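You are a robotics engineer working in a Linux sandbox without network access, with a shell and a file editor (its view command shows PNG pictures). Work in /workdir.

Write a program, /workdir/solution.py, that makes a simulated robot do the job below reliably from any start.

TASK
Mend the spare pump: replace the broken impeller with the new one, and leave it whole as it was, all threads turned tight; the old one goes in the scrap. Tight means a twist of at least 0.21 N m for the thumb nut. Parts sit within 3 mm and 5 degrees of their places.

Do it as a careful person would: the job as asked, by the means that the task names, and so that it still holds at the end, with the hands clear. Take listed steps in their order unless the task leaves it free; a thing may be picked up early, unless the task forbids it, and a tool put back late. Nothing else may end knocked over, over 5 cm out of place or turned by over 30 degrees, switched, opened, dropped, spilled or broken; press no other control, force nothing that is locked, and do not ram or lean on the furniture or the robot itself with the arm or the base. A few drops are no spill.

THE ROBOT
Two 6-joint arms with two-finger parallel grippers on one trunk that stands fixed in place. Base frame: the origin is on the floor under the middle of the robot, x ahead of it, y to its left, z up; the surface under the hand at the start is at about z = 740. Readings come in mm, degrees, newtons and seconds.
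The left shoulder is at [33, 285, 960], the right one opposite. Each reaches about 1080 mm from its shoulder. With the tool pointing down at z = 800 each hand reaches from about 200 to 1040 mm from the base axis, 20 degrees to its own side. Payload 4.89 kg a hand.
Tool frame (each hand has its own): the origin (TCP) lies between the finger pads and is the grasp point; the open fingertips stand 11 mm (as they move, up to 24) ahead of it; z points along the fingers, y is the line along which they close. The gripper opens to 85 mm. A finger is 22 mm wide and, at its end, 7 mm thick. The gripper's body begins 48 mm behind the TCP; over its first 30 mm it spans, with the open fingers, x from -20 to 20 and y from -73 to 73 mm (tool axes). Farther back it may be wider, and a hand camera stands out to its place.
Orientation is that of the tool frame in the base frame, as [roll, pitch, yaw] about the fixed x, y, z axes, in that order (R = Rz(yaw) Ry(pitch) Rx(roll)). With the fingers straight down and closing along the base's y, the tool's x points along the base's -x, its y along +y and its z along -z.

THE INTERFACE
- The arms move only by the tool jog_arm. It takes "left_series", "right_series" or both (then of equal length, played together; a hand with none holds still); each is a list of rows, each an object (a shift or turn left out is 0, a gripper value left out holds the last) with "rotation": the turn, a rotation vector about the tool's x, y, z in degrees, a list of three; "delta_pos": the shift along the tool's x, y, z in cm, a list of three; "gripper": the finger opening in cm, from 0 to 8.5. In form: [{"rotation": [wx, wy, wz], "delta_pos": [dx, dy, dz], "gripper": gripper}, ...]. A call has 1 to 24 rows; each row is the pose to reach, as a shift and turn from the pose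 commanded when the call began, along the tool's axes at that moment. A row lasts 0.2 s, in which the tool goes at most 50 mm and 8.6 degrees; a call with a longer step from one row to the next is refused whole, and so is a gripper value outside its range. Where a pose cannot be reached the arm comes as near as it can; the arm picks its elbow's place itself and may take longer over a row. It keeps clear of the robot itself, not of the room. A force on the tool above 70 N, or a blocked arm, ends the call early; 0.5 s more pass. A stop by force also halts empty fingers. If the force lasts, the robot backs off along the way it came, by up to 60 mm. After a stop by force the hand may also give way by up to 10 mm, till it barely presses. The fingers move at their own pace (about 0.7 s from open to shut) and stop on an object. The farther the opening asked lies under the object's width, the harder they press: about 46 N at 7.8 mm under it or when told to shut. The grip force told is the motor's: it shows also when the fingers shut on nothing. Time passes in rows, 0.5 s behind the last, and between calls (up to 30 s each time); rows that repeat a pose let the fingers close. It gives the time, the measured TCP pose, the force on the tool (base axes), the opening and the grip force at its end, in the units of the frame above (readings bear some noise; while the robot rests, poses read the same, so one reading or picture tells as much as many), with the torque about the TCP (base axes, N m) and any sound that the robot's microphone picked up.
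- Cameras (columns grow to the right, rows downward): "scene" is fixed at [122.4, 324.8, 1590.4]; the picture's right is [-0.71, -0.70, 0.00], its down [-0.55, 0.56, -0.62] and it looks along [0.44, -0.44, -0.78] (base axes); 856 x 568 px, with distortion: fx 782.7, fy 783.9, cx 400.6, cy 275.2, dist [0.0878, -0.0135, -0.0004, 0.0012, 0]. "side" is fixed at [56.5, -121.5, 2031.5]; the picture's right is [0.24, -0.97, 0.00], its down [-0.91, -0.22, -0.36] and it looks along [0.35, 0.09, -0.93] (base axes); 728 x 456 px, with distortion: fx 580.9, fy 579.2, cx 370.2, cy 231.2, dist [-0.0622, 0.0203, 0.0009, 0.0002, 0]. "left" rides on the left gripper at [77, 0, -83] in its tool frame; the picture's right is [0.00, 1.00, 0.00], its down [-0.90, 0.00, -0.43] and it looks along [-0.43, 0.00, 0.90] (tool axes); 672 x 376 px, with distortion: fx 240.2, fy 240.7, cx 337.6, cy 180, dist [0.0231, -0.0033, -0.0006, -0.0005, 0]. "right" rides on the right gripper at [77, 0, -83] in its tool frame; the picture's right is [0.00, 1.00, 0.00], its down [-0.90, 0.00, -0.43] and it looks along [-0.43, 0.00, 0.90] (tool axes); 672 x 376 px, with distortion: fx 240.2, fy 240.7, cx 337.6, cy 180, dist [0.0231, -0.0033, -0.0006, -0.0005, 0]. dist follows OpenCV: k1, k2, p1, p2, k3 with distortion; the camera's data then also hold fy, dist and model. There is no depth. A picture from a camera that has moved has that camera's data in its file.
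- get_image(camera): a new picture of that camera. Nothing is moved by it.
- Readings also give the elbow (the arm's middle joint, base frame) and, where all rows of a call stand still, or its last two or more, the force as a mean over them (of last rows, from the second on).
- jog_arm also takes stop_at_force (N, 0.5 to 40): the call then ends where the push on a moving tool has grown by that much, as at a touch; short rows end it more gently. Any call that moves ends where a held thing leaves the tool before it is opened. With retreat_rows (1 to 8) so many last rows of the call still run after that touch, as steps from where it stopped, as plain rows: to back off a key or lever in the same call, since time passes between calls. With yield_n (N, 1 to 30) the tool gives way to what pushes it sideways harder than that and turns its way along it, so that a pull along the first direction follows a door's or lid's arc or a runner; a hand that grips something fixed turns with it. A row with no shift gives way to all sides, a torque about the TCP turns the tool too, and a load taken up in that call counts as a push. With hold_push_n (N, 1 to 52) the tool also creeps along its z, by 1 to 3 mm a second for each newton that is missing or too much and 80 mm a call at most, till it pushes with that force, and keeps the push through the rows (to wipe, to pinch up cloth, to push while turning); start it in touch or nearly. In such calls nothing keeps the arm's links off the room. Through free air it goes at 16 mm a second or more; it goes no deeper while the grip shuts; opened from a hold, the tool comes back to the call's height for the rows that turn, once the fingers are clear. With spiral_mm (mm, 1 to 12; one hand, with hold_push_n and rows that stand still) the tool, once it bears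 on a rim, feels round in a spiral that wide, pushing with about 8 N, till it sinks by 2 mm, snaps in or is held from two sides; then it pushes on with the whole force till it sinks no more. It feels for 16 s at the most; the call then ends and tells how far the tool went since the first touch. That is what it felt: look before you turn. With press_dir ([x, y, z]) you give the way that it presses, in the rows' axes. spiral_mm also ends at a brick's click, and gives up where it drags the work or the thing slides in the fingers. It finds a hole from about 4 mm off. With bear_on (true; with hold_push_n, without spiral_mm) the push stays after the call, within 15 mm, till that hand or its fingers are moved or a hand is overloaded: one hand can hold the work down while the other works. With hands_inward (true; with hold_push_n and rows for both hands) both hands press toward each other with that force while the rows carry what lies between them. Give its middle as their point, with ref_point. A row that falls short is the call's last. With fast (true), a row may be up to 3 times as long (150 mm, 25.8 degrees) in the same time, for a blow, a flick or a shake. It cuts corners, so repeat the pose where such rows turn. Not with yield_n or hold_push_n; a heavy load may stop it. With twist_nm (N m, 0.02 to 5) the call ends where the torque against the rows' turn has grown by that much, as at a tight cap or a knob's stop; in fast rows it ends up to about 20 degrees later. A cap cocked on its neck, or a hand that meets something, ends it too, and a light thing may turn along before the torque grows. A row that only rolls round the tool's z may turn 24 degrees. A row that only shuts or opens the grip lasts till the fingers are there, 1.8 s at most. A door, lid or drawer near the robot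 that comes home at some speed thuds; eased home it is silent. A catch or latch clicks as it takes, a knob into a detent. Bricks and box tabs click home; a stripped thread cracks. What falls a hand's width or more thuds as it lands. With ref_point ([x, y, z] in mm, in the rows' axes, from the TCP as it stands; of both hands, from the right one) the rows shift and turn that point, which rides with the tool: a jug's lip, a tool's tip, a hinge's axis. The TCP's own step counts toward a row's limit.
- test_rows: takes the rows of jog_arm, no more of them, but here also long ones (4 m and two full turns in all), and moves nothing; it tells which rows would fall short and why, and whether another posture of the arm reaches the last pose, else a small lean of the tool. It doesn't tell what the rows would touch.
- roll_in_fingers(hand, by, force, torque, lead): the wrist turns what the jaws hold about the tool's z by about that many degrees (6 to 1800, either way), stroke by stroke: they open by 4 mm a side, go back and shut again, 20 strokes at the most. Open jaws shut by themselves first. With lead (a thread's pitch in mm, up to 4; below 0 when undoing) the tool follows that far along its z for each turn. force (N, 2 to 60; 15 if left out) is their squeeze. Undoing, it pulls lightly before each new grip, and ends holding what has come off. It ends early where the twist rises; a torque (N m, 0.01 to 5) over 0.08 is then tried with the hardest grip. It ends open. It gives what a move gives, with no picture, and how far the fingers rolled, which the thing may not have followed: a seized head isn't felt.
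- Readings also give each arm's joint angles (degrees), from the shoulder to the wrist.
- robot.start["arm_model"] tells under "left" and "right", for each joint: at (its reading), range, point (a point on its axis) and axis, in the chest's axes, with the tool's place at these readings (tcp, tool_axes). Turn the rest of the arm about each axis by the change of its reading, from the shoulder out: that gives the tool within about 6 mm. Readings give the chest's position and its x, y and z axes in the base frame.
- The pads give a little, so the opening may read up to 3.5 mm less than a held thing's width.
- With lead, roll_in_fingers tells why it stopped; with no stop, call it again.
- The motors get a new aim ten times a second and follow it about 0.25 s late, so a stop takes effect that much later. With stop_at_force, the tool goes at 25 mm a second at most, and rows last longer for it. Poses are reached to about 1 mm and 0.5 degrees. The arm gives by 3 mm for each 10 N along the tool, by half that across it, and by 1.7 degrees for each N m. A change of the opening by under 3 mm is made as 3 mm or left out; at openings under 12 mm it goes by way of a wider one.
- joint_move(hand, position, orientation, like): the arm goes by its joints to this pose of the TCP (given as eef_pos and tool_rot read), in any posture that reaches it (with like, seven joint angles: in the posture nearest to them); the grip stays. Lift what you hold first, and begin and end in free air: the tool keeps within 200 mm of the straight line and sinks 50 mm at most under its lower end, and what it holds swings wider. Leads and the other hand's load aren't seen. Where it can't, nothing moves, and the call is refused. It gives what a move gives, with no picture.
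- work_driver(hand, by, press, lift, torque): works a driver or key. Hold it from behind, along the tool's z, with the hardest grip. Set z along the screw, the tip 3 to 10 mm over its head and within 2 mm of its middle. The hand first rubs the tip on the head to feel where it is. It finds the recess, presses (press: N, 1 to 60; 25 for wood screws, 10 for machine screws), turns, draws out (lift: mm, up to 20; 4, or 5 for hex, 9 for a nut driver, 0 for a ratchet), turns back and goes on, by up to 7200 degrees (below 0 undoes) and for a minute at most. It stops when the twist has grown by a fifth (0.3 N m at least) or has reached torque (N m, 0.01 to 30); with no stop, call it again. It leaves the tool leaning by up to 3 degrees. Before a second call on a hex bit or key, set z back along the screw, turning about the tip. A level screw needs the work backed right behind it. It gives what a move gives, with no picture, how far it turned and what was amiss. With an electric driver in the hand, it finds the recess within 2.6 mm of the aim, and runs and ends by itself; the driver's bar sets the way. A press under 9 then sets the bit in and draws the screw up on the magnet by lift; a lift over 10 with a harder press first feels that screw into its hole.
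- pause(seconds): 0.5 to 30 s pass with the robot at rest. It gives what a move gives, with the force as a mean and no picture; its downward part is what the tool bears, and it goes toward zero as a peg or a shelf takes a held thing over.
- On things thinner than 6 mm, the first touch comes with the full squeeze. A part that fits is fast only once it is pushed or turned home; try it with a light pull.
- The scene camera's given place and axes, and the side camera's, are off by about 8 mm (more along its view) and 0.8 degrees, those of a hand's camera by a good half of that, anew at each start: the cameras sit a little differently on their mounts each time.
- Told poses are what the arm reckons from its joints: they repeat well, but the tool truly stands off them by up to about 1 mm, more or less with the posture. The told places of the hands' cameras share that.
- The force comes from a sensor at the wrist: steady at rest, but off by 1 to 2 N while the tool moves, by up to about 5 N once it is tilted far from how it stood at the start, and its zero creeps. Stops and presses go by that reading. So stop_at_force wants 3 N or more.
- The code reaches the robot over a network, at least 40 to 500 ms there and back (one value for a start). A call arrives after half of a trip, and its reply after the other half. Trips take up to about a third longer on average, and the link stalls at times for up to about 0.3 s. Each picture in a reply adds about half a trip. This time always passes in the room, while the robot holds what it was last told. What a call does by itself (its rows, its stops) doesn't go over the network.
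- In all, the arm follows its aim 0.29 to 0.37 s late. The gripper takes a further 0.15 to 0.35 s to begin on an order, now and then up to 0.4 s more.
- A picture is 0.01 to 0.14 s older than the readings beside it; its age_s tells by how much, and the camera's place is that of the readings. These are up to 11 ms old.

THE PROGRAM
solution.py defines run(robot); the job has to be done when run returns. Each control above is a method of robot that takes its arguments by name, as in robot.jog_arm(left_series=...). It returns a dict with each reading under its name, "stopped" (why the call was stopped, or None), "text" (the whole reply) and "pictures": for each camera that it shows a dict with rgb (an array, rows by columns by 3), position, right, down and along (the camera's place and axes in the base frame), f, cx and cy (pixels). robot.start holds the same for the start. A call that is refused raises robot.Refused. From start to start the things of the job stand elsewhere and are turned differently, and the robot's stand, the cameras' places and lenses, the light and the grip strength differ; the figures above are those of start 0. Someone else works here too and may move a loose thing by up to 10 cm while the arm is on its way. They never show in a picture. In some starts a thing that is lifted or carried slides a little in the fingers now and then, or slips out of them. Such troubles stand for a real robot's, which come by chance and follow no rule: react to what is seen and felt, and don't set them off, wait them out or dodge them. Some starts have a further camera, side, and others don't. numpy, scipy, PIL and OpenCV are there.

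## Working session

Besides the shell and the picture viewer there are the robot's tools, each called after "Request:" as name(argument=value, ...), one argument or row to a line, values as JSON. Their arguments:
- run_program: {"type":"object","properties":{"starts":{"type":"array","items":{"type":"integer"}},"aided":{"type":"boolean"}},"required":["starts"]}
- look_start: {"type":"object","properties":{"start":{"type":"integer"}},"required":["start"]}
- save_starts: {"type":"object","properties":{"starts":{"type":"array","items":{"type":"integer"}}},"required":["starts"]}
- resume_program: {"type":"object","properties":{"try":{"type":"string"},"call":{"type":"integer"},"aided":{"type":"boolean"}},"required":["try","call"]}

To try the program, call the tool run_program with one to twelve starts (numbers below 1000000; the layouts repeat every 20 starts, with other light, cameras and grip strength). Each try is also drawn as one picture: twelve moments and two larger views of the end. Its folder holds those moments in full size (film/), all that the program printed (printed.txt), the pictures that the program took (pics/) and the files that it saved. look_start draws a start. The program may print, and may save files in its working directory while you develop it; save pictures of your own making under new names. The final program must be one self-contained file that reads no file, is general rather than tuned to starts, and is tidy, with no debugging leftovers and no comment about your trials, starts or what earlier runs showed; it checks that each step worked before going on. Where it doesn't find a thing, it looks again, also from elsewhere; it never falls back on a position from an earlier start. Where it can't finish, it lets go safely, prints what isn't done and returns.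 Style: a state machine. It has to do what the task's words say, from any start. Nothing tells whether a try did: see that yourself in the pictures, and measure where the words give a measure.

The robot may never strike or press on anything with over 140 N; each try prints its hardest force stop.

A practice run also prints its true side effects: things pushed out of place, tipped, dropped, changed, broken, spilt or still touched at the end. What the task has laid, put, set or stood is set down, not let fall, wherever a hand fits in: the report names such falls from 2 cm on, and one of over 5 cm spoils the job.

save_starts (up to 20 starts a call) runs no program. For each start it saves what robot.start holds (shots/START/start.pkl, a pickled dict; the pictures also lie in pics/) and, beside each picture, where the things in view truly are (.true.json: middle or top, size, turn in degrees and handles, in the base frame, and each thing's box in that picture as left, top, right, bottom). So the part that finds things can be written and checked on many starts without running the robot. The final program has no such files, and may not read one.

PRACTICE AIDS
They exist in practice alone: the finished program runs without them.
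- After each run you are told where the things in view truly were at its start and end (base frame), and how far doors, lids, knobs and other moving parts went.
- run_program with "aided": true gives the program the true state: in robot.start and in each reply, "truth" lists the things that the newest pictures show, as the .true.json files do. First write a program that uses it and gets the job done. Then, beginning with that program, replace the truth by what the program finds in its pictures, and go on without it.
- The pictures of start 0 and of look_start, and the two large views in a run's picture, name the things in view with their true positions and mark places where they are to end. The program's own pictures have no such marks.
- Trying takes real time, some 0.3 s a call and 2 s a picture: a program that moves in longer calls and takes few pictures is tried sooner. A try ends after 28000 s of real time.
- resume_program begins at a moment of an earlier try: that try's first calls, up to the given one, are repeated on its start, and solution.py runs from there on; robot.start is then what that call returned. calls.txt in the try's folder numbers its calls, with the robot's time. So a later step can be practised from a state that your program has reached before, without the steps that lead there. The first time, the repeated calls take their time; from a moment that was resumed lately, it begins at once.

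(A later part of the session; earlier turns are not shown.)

View /workdir/v/a.png

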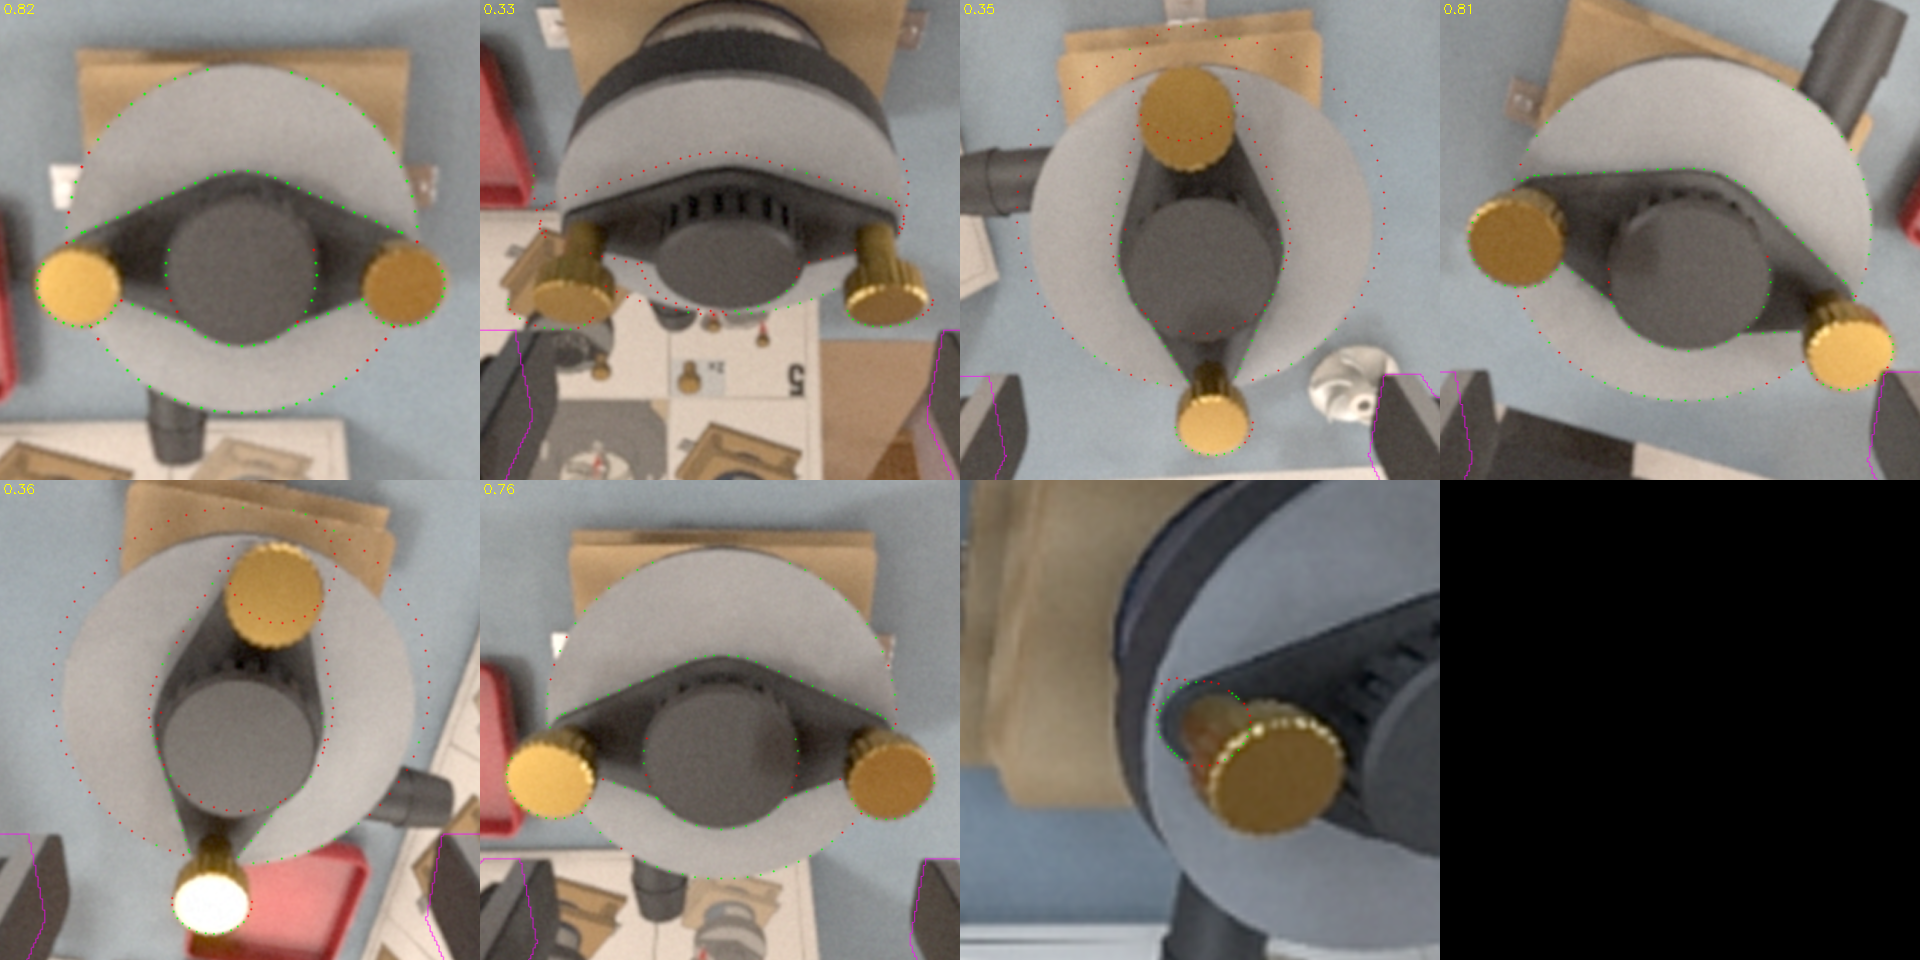

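```bash
cd /workdir && wc -l src/*.py dev/spy.py && cat src/00_head.py src/10_geometry.py src/20_vision.py
```

```text
    1 src/00_head.py
   73 src/10_geometry.py
  235 src/20_vision.py
  112 src/30_parts.py
  123 src/40_hand.py
   71 src/50_table.py
  493 src/60_job.py
   73 dev/spy.py
 1181 total
"""Mends the spare pump."""
from dataclasses import dataclass

import cv2
import numpy as np
from scipy.spatial.transform import Rotation

TABLE = 740.0               # its height, roughly; the pump's views refine it
SHOULDER = (33.0, 285.0)    # of the left arm, which does the work
PITCH = 1.0                 # of the studs
PULL = 3.5                  # the lift that tries a nut's thread
TWIST = 0.32                # aimed at, well over the 0.21 N m asked


# ---------------------------------------------------------------- geometry

def frame(place=(0, 0, 0), turn=np.eye(3)):
    pose = np.eye(4)
    pose[:3, :3], pose[:3, 3] = turn, place
    return pose


def spin(x=0.0, y=0.0, z=0.0):
    return Rotation.from_rotvec([x, y, z], degrees=True).as_matrix()


def upright(place, yaw=0.0):
    return frame(place, spin(z=yaw))


def nudged(pose, step):
    """The pose shifted by step[:3] and turned about its own origin by step[3:]."""
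    return frame(pose[:3, 3] + step[:3], spin(*step[3:]) @ pose[:3, :3])


def raised(pose, height):
    return frame(pose[:3, 3] + [0, 0, height], pose[:3, :3])


def apart(a, b):
    """The level distance between two poses."""
    return float(norm(a[:2, 3] - b[:2, 3]))


def apart_from(places, pose):
    return norm(places[..., :2] - pose[:2, 3], axis=-1)


def carry(pose, points):
    return np.asarray(points, float) @ pose[:3, :3].T + pose[:3, 3]


def yaw_of(pose):
    return np.degrees(np.arctan2(-pose[0, 1], pose[1, 1]))


def tilt_of(pose):
    return np.degrees(np.arccos(np.clip(pose[2, 2], -1, 1)))


def wrap(angle, period=360.0):
    return (angle + period / 2) % period - period / 2


def ring(radius, z, count=24, centre=(0, 0)):
    a = np.linspace(0, 2 * np.pi, count, endpoint=False)
    return np.c_[centre[0] + radius * np.cos(a), centre[1] + radius * np.sin(a), np.full(count, float(z))]


def box(xs, ys, zs):
    return np.array([[x, y, z] for x in xs for y in ys for z in zs], float)


norm, inv = np.linalg.norm, np.linalg.inv


# ---------------------------------------------------------------- pictures

def finger_reach(opening):
    """How far the fingertips stand beyond the grasp point."""
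    return 23.5 - 12.5 * (opening / 85) ** 2.3


def finger_blocks(opening):
    """Convex blocks, in the hand's frame, that enclose the fingers at this opening."""
    half, tip = opening / 2, -finger_reach(opening)
    blocks = [box((-20, 20), (-45, 45), (62, 75))]
    for side in (1, -1):
        blocks.append(box((-11.5, 11.5), (side * (half + 0.5), side * (half + 8)), (tip + 0.5, tip + 40)))
        blocks.append(np.r_[box((-8, 8), (side * (half + 5), side * (half + 14)), (tip + 4,)),
                            box((-10, 10), (side * (half + 5), side * (half + 21)), (tip + 40,))])
        blocks.append(np.r_[box((-15, 15), (side * (half + 1), side * (half + 22)), (tip + 38, tip + 56)),
                            box((-20, 20), (side * 8, side * (half * 0.45 + 52)), (62, 75))])
    return blocks


class View:
    """A picture of the hand camera, with the camera's corrected pose and the fingers masked."""

    def __init__(self, picture, hand, opening, mount):
        self.told = frame(picture['position'], np.array([picture['right'], picture['down'], picture['along']]).T)
        self.focal = np.array([picture['f'], picture.get('fy', picture['f'])])
        self.middle = np.array([picture['cx'], picture['cy']])
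        self.dist = np.array(picture.get('dist', [0.0] * 5), float)
        self.hand, self.opening = hand, opening
        self.rgb = np.asarray(picture['rgb'], np.float32)
        self.tone = cv2.GaussianBlur(self.rgb, (0, 0), 0.7)
        slope = np.hypot(*np.gradient(self.tone, axis=(0, 1)))
        self.grain = float(np.percentile(norm(slope, axis=2), 35)) + 0.1
        self.correct(mount)

    def correct(self, mount):
        self.camera = self.told @ mount
        self.clear = np.ones(self.rgb.shape[:2], np.float32)
        for block in finger_blocks(self.opening):
            self.paint(self.clear, carry(self.hand, block), 0)
        self.clear[:2] = self.clear[-2:] = self.clear[:, :2] = self.clear[:, -2:] = 0

    def project(self, points, camera=None):
        q = carry(inv(self.camera if camera is None else camera), points)
        xy = np.clip(q[..., :2] / np.maximum(q[..., 2:], 1.0), -2.2, 2.2)
        x, y = xy[..., 0], xy[..., 1]
        k1, k2, p1, p2, k3 = self.dist
        r2 = np.minimum(x * x + y * y, 3.0)
        gain = 1 + r2 * (k1 + r2 * (k2 + r2 * k3))
        bent = np.stack([x * gain + 2 * p1 * x * y + p2 * (r2 + 2 * x * x),
                         y * gain + 2 * p2 * x * y + p1 * (r2 + 2 * y * y)], -1)
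        return bent * self.focal + self.middle

    def rays(self, pixels):
        matrix = np.array([[self.focal[0], 0, self.middle[0]], [0, self.focal[1], self.middle[1]], [0, 0, 1]])
        xy = cv2.undistortPoints(np.asarray(pixels, float).reshape(-1, 1, 2), matrix, self.dist)[:, 0]
        rays = np.c_[xy, np.ones(len(xy))] @ self.camera[:3, :3].T
        return rays / norm(rays, axis=1, keepdims=True)

    def paint(self, image, points, value):
        """Fills the outline of a convex body."""
        hull = cv2.convexHull(np.round(self.project(points) * 16).astype(np.int32))
        cv2.fillConvexPoly(image, hull, value, shift=4)

    @staticmethod
    def sample(image, pixels):
        pixels = np.asarray(pixels, np.float32)
        flat = pixels.reshape(len(pixels), -1, 2)
        values = cv2.remap(image, flat[..., 0], flat[..., 1], cv2.INTER_LINEAR)
        return values.reshape(pixels.shape[:-1] + image.shape[2:])

    def sees(self, points):
        return self.sample(self.clear, self.project(points)) > 0.99

    def colour(self, points):
        """The median colour at those of the points that are in view."""
        points = points[self.sees(points)]
        return np.median(self.sample(self.rgb, self.project(points)), 0) + 1 if len(points) else np.full(3, np.nan)


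# ---------------------------------------------------------------- edge models

class Shape:
    """Sample points on a part's level edges, and the cylinders that may hide them.

    The part's frame has its origin in the middle of its foot. An edge joins a wall to a top (face 1) or an
    underside (face -1). It counts where it is an outline, and with `crease` also where both faces show."""

    def __init__(self):
        self.points, self.normals = np.zeros((0, 3)), np.zeros((0, 3))
        self.faces, self.creases = np.zeros(0), np.zeros(0, bool)
        self.solids, self.flanks = [], []

    def edge(self, points, normals, face=1, crease=False):
        self.points, self.normals = np.r_[self.points, points], np.r_[self.normals, normals]
        self.faces = np.r_[self.faces, np.broadcast_to(face, len(points))]
        self.creases = np.r_[self.creases, np.broadcast_to(crease, len(points))]
        return self

    def circle(self, radius, z, count, face=1, crease=False):
        return self.edge(ring(radius, z, count), ring(1, 0, count), face, crease)

    def hole(self, radius, z, count, centre=(0, 0)):
        return self.edge(ring(radius, z, count, centre), -ring(1, 0, count), 1, True)

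    def solid(self, radius, low, high, flank=0):
        self.solids.append((np.zeros(2), radius, low, high))
        self.flanks += [(radius, z) for z in np.linspace(low, high, flank + 2)[1:-1]]
        return self

    def add(self, other, offset):
        self.solids += [(c + offset[:2], r, low + offset[2], high + offset[2]) for c, r, low, high in other.solids]
        return self.edge(other.points + offset, other.normals, other.faces, other.creases)

    def outline(self, view, pose):
        """The edge points that this view can see, and their tangents, in the part's frame."""
        eye = carry(inv(pose), view.camera[:3, 3])
        sight = eye - self.points
        wall = np.sum(sight * self.normals, 1) > 0.03 * norm(sight, axis=1)
        face = sight[:, 2] * self.faces > 0
        shown = (wall != face) | (wall & self.creases)
        points, tangents = [self.points[shown]], [np.cross([0, 0, 1], self.normals[shown])]
        for radius, z in self.flanks:
            if norm(eye[:2]) > radius:
                angles = np.arctan2(eye[1], eye[0]) + np.array([1, -1]) * np.arccos(radius / norm(eye[:2]))
                points.append(np.c_[radius * np.cos(angles), radius * np.sin(angles), [z, z]])
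                tangents.append([[0, 0, 1]] * 2)
        points, tangents = np.concatenate(points), np.concatenate(tangents)
        keep, sight = view.sees(carry(pose, points)), eye - points
        for centre, radius, low, high in self.solids:
            off = points[:, :2] - centre
            ends = np.maximum(np.sort((np.array([low, high]) - points[:, 2:]) / (sight[:, 2:] + 1e-9)), 0)
            nearest = np.clip(-np.sum(off * sight[:, :2], 1) / (np.sum(sight[:, :2] ** 2, 1) + 1e-9), *ends.T)
            keep &= (ends[:, 1] - ends[:, 0] < 1e-4) | (norm(off + nearest[:, None] * sight[:, :2], axis=1) > radius - 0.3)
        return points[keep], tangents[keep]


class Match:
    """The edges that a view shows near a shape's outline."""

    def __init__(self, view, shape, pose, reach):
        self.view = view
        self.points, tangents = shape.outline(view, pose)
        if not len(self.points):
            self.pixels = self.across = np.zeros((0, 2))
            self.weight = self.offset = np.zeros(0)
            return
        pixels = view.project(carry(pose, self.points))
        along = view.project(carry(pose, self.points + 0.2 * tangents)) - pixels
        along /= norm(along, axis=1, keepdims=True) + 1e-9
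        self.across = along[:, ::-1] * [1, -1]
        steps = np.arange(-reach - 1, reach + 1.01, 0.5)
        spots = pixels[:, None] + steps[:, None] * self.across[:, None]
        lines = [view.sample(view.tone, spots + side * along[:, None]) for side in (-1, 0, 1)]
        profile = sum(lines) / 3
        slope = norm(profile[:, 2:] - profile[:, :-2], axis=2)
        skew = norm(lines[2] - lines[0], axis=2)[:, 1:-1] / 2
        before, here, after = slope[:, :-2], slope[:, 1:-1], slope[:, 2:]
        steps = steps[2:-2]
        good = (here >= before) & (here > after) & (skew[:, 1:-1] < 0.5 * here)
        good &= view.sample(view.clear, spots[:, 2:-2]) > 0.99
        strength = good * here ** 2 / (here ** 2 + (3 * view.grain) ** 2)
        best = np.argmax(strength * here ** 0.3 * np.exp(-0.5 * (steps / (0.7 * reach)) ** 2), 1)
        a, b, c = (v[np.arange(len(best)), best] for v in (before, here, after))
        self.offset = steps[best] + 0.25 * np.clip((a - c) / np.minimum(a - 2 * b + c, -1e-9), -1, 1)
        self.weight = strength[np.arange(len(best)), best]
        self.pixels = pixels + self.offset[:, None] * self.across

    def errors(self, pose, camera=None):
        return np.sum((self.view.project(carry(pose, self.points), camera) - self.pixels) * self.across, 1)

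    def quality(self):
        """The share of the visible outline that the picture bears out."""
        return float(np.sum(self.weight * np.exp(-0.5 * (self.offset / 0.9) ** 2)) / max(len(self.weight), 12))


def robust_fit(errors, weight, start, leeway, scale):
    """Gauss-Newton steps on pixel errors; leeway is each unknown's prior spread about zero (0 fixes it)."""
    x, free = np.array(start, float), np.flatnonzero(leeway)
    for _ in range(3):
        e = errors(x)
        slopes = np.array([(errors(x + 0.01 * np.eye(len(x))[i]) - e) / 0.01 for i in free]).T
        w = weight / (1 + (e / scale) ** 2) ** 2
        prior = 1 / np.asarray(leeway, float)[free] ** 2
        x[free] -= np.linalg.solve(slopes.T @ (w[:, None] * slopes) + np.diag(prior), slopes.T @ (w * e) + prior * x[free])
    return x


def refine(views, shape, pose, leeway, reaches=(4, 3, 2, 1.5), held=False):
    """Fits a shape's pose to the views' edges and returns it with its quality. A held pose is in the hand's frame."""
    bases = [view.hand if held else np.eye(4) for view in views]
    x = np.zeros(6)
    for reach in reaches:
        matches = [Match(view, shape, base @ nudged(pose, x), reach) for view, base in zip(views, bases)]
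        weight = np.concatenate([m.weight for m in matches])
        x = robust_fit(lambda v: np.concatenate([m.errors(base @ nudged(pose, v)) for m, base in zip(matches, bases)]),
                       weight, x, leeway, 0.6 * reach)
    pose = nudged(pose, x)
    return pose, float(np.mean([Match(view, shape, base @ pose, 2).quality() for view, base in zip(views, bases)]))


def plan_view(view, image, centre, half, z, cell):
    """The image as seen from straight above on the plane at height z; rows run along x, columns along y."""
    steps = np.arange(-half, half + cell / 2, cell)
    x, y = np.meshgrid(centre[0] + steps, centre[1] + steps, indexing='ij')
    return view.sample(image, view.project(np.stack([x, y, np.full_like(x, z)], -1)))


def scan(view, shape, foot, centre, reach, yaws=(0,), count=4):
    """The likeliest poses of an upright shape, with its foot at this height, within reach of centre."""
    size = norm(shape.points[:, :2], axis=1).max()
    cell = float(np.clip(norm(view.camera[:3, 3] - [*centre[:2], foot]) / view.focal[0], 0.8, 2.0))
    rim, span = int(size / cell) + 2, int(reach / cell)
    half = (rim + span) * cell
    votes = np.zeros((len(yaws), 2 * span + 1, 2 * span + 1), np.float32)
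    for z in np.unique(shape.points[shape.faces > 0, 2]):
        clear = cv2.erode(plan_view(view, view.clear, centre, half, foot + z, cell), np.ones((3, 3))) > 0.99
        gx, gy = np.gradient(plan_view(view, view.tone, centre, half, foot + z, cell), axis=(0, 1))
        power = np.sum(gx * gx + gy * gy, 2) + (4 * view.grain) ** 2
        field = np.dstack([np.sum(gx * gx - gy * gy, 2), np.sum(2 * gx * gy, 2)]) * (clear / power)[..., None]
        field = cv2.GaussianBlur(field.astype(np.float32), (0, 0), 0.9)
        level = (shape.points[:, 2] == z) & (shape.faces > 0)
        for i, yaw in enumerate(yaws):
            cells = np.round(shape.points[level] @ spin(z=yaw).T / cell).astype(int) + rim
            angles = 2 * (np.arctan2(shape.normals[level, 1], shape.normals[level, 0]) + np.radians(yaw))
            stencil = np.zeros((2 * rim + 1, 2 * rim + 1, 2), np.float32)
            np.add.at(stencil, (cells[:, 0], cells[:, 1]), np.c_[np.cos(angles), np.sin(angles)])
            votes[i] += cv2.matchTemplate(field, stencil, cv2.TM_CCORR)
    best = votes.max(0)
    peaks = np.argwhere(best == cv2.dilate(best, np.ones((9, 9))))
    peaks = sorted(peaks, key=lambda p: -best[tuple(p)])[:count]
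    return [upright([centre[0] + (i - span) * cell, centre[1] + (j - span) * cell, foot], yaws[votes[:, i, j].argmax()])
            for i, j in peaks]
```

```bash
cd /workdir && cat src/30_parts.py src/40_hand.py src/50_table.py
```

```text
# ---------------------------------------------------------------- the pump's parts

STUD = 56.0


def nut_shape():
    shape = Shape().circle(13.8, 34, 32).circle(13.8, 22, 32, -1).circle(7.5, 0, 16, -1)
    return shape.solid(13.8, 22, 34, flank=3).solid(7.5, 0, 22, flank=6)


def strainer_shape(holes=True, boss=32.9, ear=11.1):
    """A cap on a flange: two ears joined to a round boss by straight sides."""
    shape = Shape().circle(27.4, 23.8, 36).solid(27.4, 5, 23.8)
    lean = np.arcsin((boss - ear) / STUD)
    arcs = np.r_[np.linspace(0.08, lean, 3, endpoint=False), np.full(12, lean), np.linspace(lean + 0.12, 1.45, 5)]
    out = np.r_[np.zeros(3), np.linspace(0, 1, 12), np.ones(5)]
    for sy in (1, -1):
        for sx in (1, -1):
            normals = np.c_[sx * np.cos(arcs), sy * np.sin(arcs), 0 * arcs]
            points = normals * (boss + out * (ear - boss))[:, None] + np.outer(out, [0, sy * STUD, 0])
            shape.edge(points + [0, 0, 5], normals).edge(points, normals, -1)
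        if holes:
            shape.hole(3.9, 5, 10, (0, sy * STUD))
    return shape


def cover_shape():
    shape = Shape().circle(68.2, 5, 64).circle(68.2, 0, 64, -1).circle(20, 21, 16).hole(15, 21, 32).solid(20, 5, 21)
    return shape.hole(3.9, 5, 14, (0, STUD)).hole(3.9, 5, 14, (0, -STUD))


def impeller_shape():
    shape = Shape().circle(35.3, 3, 48).circle(35.3, 0, 48, -1).circle(10.4, 29, 24, crease=True).hole(5.1, 29, 20)
    return shape.solid(10.4, 3, 29)


def pump_shape():
    """The closed pump, from the table up."""
    shape = Shape().circle(68.2, 145, 72).add(strainer_shape(holes=False), np.array([0, 0, 145.0]))
    for y in (STUD, -STUD):
        shape.add(Shape().circle(13.8, 34, 28).solid(13.8, 22, 34).solid(7.5, 0, 22), np.array([0, y, 150.0]))
    return shape


def tray_shape():
    shape = Shape()
    for turn in (spin(z=90 * k) for k in range(4)):
        side = np.c_[np.full(14, 60.0), np.linspace(-46, 46, 14), np.zeros(14)] @ turn.T
        normals = np.tile(turn[:, 0], (14, 1))
        shape.edge(side + [0, 0, 25], normals).edge(side, normals, -1)
    return shape


@dataclass
class Kind:
    """What the program knows of a sort of part. Heights count from its foot."""
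    shape: Shape
    footprint: tuple            # circles (y, radius) that cover it
    height: float
    grip: float = 0.0           # where the grasp point goes
    width: float = 0.0          # between the pads
    opening: float = 0.0        # to get the fingers round it
    seat: float = 0.0           # its foot above the table, when it is in the pump
    entry: float = 0.0          # above its seat, where it first meets studs or shaft
    period: float = 0.0         # its symmetry in yaw; 0 if it is round
    holds: tuple = ()           # the hand's yaw against its own, best first; any if empty

    @property
    def radius(self):
        return max(abs(y) + r for y, r in self.footprint)

    @property
    def yaws(self):
        return np.arange(0, self.period, 5) if self.period else (0,)


NUT = Kind(nut_shape(), ((0, 14),), 34, 43.5, 27.5, 40, 150, 9)
STRAINER = Kind(strainer_shape(), ((0, 33), (30, 22), (-30, 22), (56, 11), (-56, 11)), 24, 31, 56, 70, 145, 14, 180,
                (0, 20, -20, 40, -40, 65, -65, 90))
COVER = Kind(cover_shape(), ((0, 68),), 21, 30, 38, 55, 140, 19, 180, (22.5, -22.5, 67.5, -67.5))  # the neck has flats
IMPELLER = Kind(impeller_shape(), ((0, 35),), 29, 38, 19.7, 34, 122, 24)
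TRAY = Kind(tray_shape(), ((0, 80),), 25, period=90)
PUMP = Kind(pump_shape(), ((0, 72),), 184, period=180)
TRAY_FLOOR = 4.0


@dataclass(eq=False)
class Part:
    name: str
    kind: Kind
    pose: np.ndarray            # where it was last seen
    seat: np.ndarray = None     # where it belongs in the pump
    where: str = 'seat'         # seat, hand, table, scrap or lost


def bundle(views, poses, pump):
    """Fits the camera's seat on the hand and the pump's pose to all views, from a first fit in each."""
    x, leeway = np.zeros(12), (6, 6, 6, 1, 1, 1, 20, 20, 2, 0, 0, 10)
    for reach, scales in ((2, (40, 3)), (2, (1,)), (1.5, (1,)), (1.5, (0.8,))):
        matches = [Match(view, PUMP.shape, pose, reach) for view, pose in zip(views, poses)]

        def errors(x):
            return np.concatenate([match.errors(nudged(pump, x[6:]), match.view.told @ nudged(np.eye(4), x[:6]))
                                   for match in matches])
        for scale in scales:
            x = robust_fit(errors, np.concatenate([match.weight for match in matches]), x, leeway, scale)
        for view in views:
            view.correct(nudged(np.eye(4), x[:6]))
        poses = [nudged(pump, x[6:])] * len(views)
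    return nudged(np.eye(4), x[:6]), poses[0]


# ---------------------------------------------------------------- the hand

class Trouble(Exception):
    """A step that did not work."""


class Slipped(Trouble):
    """The held part has left the fingers."""


class Hand:
    """One arm. Its poses have z pointing up the hand and y along the fingers' closing line, so that a hand
    that points straight down is `upright`. The arm sticks a little round its aim, so moves count from the aim."""

    FLIP = frame(turn=np.diag([-1.0, 1.0, -1.0]))

    def __init__(self, robot, side):
        self.robot, self.side = robot, side
        self.held_width = None
        self.read(robot.start)
        self.aim, self.yaw = self.pose, yaw_of(self.pose)

    def read(self, reply):
        side = self.side
        turn = Rotation.from_euler('xyz', reply[side + '_tool_rot'], degrees=True).as_matrix()
        self.pose = frame(reply[side + '_eef_pos'], turn) @ self.FLIP
        self.force = np.array(reply[side + '_wrist_force'], float)
        self.twist = float(reply[side + '_torque'][2])
        self.opening = float(reply[side + '_grip_width'])
        self.stopped = reply.get('stopped') or ''

    def set_aim(self, pose, near):
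        self.aim, self.yaw = pose, near + wrap(yaw_of(pose) - near)

    def send(self, rows, end, yaw, **options):
        """Plays rows that end at this pose and yaw. True if they ran to their end."""
        start, start_yaw = self.aim, self.yaw
        try:
            reply = self.robot.jog_arm(**{self.side + '_series': rows}, **options)
        except self.robot.Refused as refusal:
            raise Trouble(f'a move was refused: {refusal}')
        self.read(reply)
        if 'on the row' in self.stopped:
            line = end[:3, 3] - start[:3, 3]
            share = (self.pose[:3, 3] - start[:3, 3]) @ line / max(line @ line, 1e-9)
            self.set_aim(self.between(start, start_yaw, end, yaw, share), start_yaw + share * (yaw - start_yaw))
        elif self.stopped or 'hold_push_n' in options:
            self.set_aim(self.pose, (start_yaw + yaw) / 2)
        else:
            self.set_aim(end, yaw)
        if self.held_width and ('left the tool' in self.stopped or self.opening < self.held_width - 6):
            self.held_width = None
            raise Slipped('the part left the fingers')
        return not self.stopped

    @staticmethod
    def lean(pose, yaw):
        return Rotation.from_matrix(spin(z=-yaw) @ pose[:3, :3]).as_rotvec(degrees=True)

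    def between(self, a, a_yaw, b, b_yaw, share):
        lean = (1 - share) * self.lean(a, a_yaw) + share * self.lean(b, b_yaw)
        return frame(a[:3, 3] + share * (b[:3, 3] - a[:3, 3]), spin(z=a_yaw + share * (b_yaw - a_yaw)) @ spin(*lean))

    def row(self, pose, opening=None):
        step = inv(self.aim @ self.FLIP) @ pose @ self.FLIP
        row = {'delta_pos': (step[:3, 3] / 10).tolist(),
               'rotation': Rotation.from_matrix(step[:3, :3]).as_rotvec(degrees=True).tolist()}
        return row if opening is None else {**row, 'gripper': opening / 10}

    def yaw_range(self, place):
        """The yaws that the left wrist can take up here."""
        bearing = np.degrees(np.arctan2(SHOULDER[1] - place[1], place[0] - SHOULDER[0]))
        return -166 - bearing, 166 - bearing

    def move(self, goal, step=40.0, opening=None, rest=0, yaw=None, **options):
        """Moves in a straight line by this much a row. True if nothing stopped it."""
        if yaw is None:
            low, high = self.yaw_range(goal[:3, 3])
            yaws = self.yaw + wrap(yaw_of(goal) - self.yaw) + np.array([0, 360, -360])
            yaw = yaws[np.argmin(np.maximum(np.maximum(low - yaws, yaws - high), 0))]
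        while True:
            turn = np.hypot(yaw - self.yaw, norm(self.lean(goal, yaw) - self.lean(self.aim, self.yaw)))
            needed = max(1, int(np.ceil(max(norm(goal[:3, 3] - self.aim[:3, 3]) / step, turn / 8))))
            count = min(needed, 21)
            poses = [self.between(self.aim, self.yaw, goal, yaw, (i + 1) / needed) for i in range(count)]
            poses += poses[-1:] * (rest if count == needed else 0)
            if not self.send([self.row(pose, opening) for pose in poses], poses[-1],
                             self.yaw + count / needed * (yaw - self.yaw), **options):
                return False
            if count == needed:
                return True

    def go(self, goal, step=40.0, opening=None, yaw=None):
        """Moves through free air and checks that the hand got there."""
        for _ in range(3):
            if not self.move(goal, step, opening, 1, yaw):
                raise Trouble(f'the hand was stopped on its way: {self.stopped}')
            off = np.r_[self.pose[:3, 3] - self.aim[:3, 3],
                        Rotation.from_matrix(self.pose[:3, :3] @ self.aim[:3, :3].T).as_rotvec(degrees=True)]
            there = norm(off[:3]) < 2 and norm(off[3:]) < 1.5
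            self.set_aim(nudged(self.aim, off * (0.3 if there else 1)), self.yaw)
            if there:
                return
        raise Trouble('the hand cannot reach its goal')

    def feel(self, goal, step=2.0, force=4.0):
        """Moves gently until something is touched. True if it was."""
        return not self.move(goal, step, rest=1, stop_at_force=force)

    def roll(self, yaw, opening=None, then_rise=0.0, rest=1, **options):
        """Sets the fingers, rolls the upright hand about its own axis, and then rises."""
        turn = yaw - self.yaw
        count = max(1, int(np.ceil(abs(turn) / 23.5)))
        rows = [] if opening is None else [{'gripper': opening / 10}]
        rows += [{'rotation': [0, 0, -turn * (i + 1) / count]} for i in range(count)]
        rows += [{'rotation': [0, 0, -turn], 'delta_pos': [0, 0, -then_rise / 10]}] * rest
        return self.send(rows, self.aim @ upright([0, 0, then_rise], turn), yaw, **options)

    def set_fingers(self, opening):
        self.held_width = None
        self.send([{'gripper': opening / 10}], self.aim, self.yaw)


# ---------------------------------------------------------------- room on the table

def chroma(rgb):
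    logs = np.log(np.asarray(rgb, np.float32) + 4)
    return np.stack([logs[..., 0] - logs[..., 2], logs[..., 1] - (logs[..., 0] + logs[..., 2]) / 2], -1)


class TableMap:
    """Where the table round the pump is bare, judged by the colour that prevails on its near side."""

    HALF, CELL = 400.0, 4.0

    def __init__(self, views, pump):
        self.centre = pump[:3, 3]
        steps = np.arange(-self.HALF, self.HALF + 1, self.CELL)
        x, y = np.meshgrid(steps, steps, indexing='ij')
        self.places = np.dstack([x, y]) + self.centre[:2]
        near = (x < 40) & (np.hypot(x, y) > 120) & (np.hypot(x, y) < 200)
        bare = np.zeros(x.shape, bool)
        for view in views:
            seen = plan_view(view, view.clear, self.centre, self.HALF, self.centre[2], self.CELL) > 0.99
            top = plan_view(view, cv2.blur(view.rgb, (3, 3)), self.centre, self.HALF, self.centre[2], self.CELL)
            self.colour = np.median(top[near & seen], 0)
            shade = top.sum(2) / self.colour.sum()
            bare |= seen & (norm(chroma(top) - chroma(self.colour), axis=2) < 0.14) & (shade > 0.4) & (shade < 1.9)
        bare = cv2.medianBlur(bare.astype(np.uint8), 3)
        labels = cv2.connectedComponents(bare, connectivity=4)[1]
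        self.bare = labels == np.bincount(labels[near & (bare > 0)], minlength=2).argmax()
        self.room = self.distances(self.bare)
        self.headroom = self.distances(self.bare | (x < 110))

    def distances(self, free):
        return cv2.distanceTransform(np.pad(free, 1).astype(np.uint8), cv2.DIST_L2, 5)[1:-1, 1:-1] * self.CELL

    def at(self, grid, places):
        cells = np.round((places[..., :2] - self.centre[:2] + self.HALF) / self.CELL).astype(int)
        cells = np.clip(cells, 0, len(grid) - 1)
        return grid[cells[..., 0], cells[..., 1]]


def hand_balls(opening):
    """Balls (x, y, z, radius) that fill the hand, its camera and the wrist."""
    half = opening / 2
    balls = [(0, 0, 95, 46), (0, 0, 140, 46), (0, 0, 190, 46), (-82, 0, 92, 26), (-55, 0, 110, 22)]
    for side in (1, -1):
        balls += [(0, side * (half + 2), 9 - finger_reach(opening), 9), (0, side * (half + 8), 15, 14),
                  (0, side * (38 + 0.17 * opening), 55, 22)]
    return np.array(balls, float)


def columns_of(kind, pose):
    """Columns (x, y, top, radius) that cover a thing."""
    return [(*carry(pose, [0, y, kind.height]), radius) for y, radius in kind.footprint]


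def pump_columns(pump):
    """Columns that cover the pump with its stand, the stand's brackets and the outlet."""
    columns = [(x, y, 62, 25) for x in (-42, 0, 42) for y in (-62, -21, 21, 62)]
    columns += [(0, 96, 12, 15), (0, -96, 12, 15), (75, -25, 140, 18), (95, -25, 140, 18)]
    return columns_of(PUMP, pump) + [(*carry(pump, column[:3]), column[3]) for column in columns]


def gaps(centres, radii, columns):
    """The least gap between balls (along the last axis but one of centres) and columns."""
    columns = np.array(columns)
    level = norm(centres[..., None, :2] - columns[:, :2], axis=-1) - columns[:, 3]
    above = centres[..., None, 2] - columns[:, 2]
    gap = np.where((level > 0) & (above > 0), np.hypot(level, above), np.maximum(level, above))
    return (gap.min(-1) - radii).min(-1)
```

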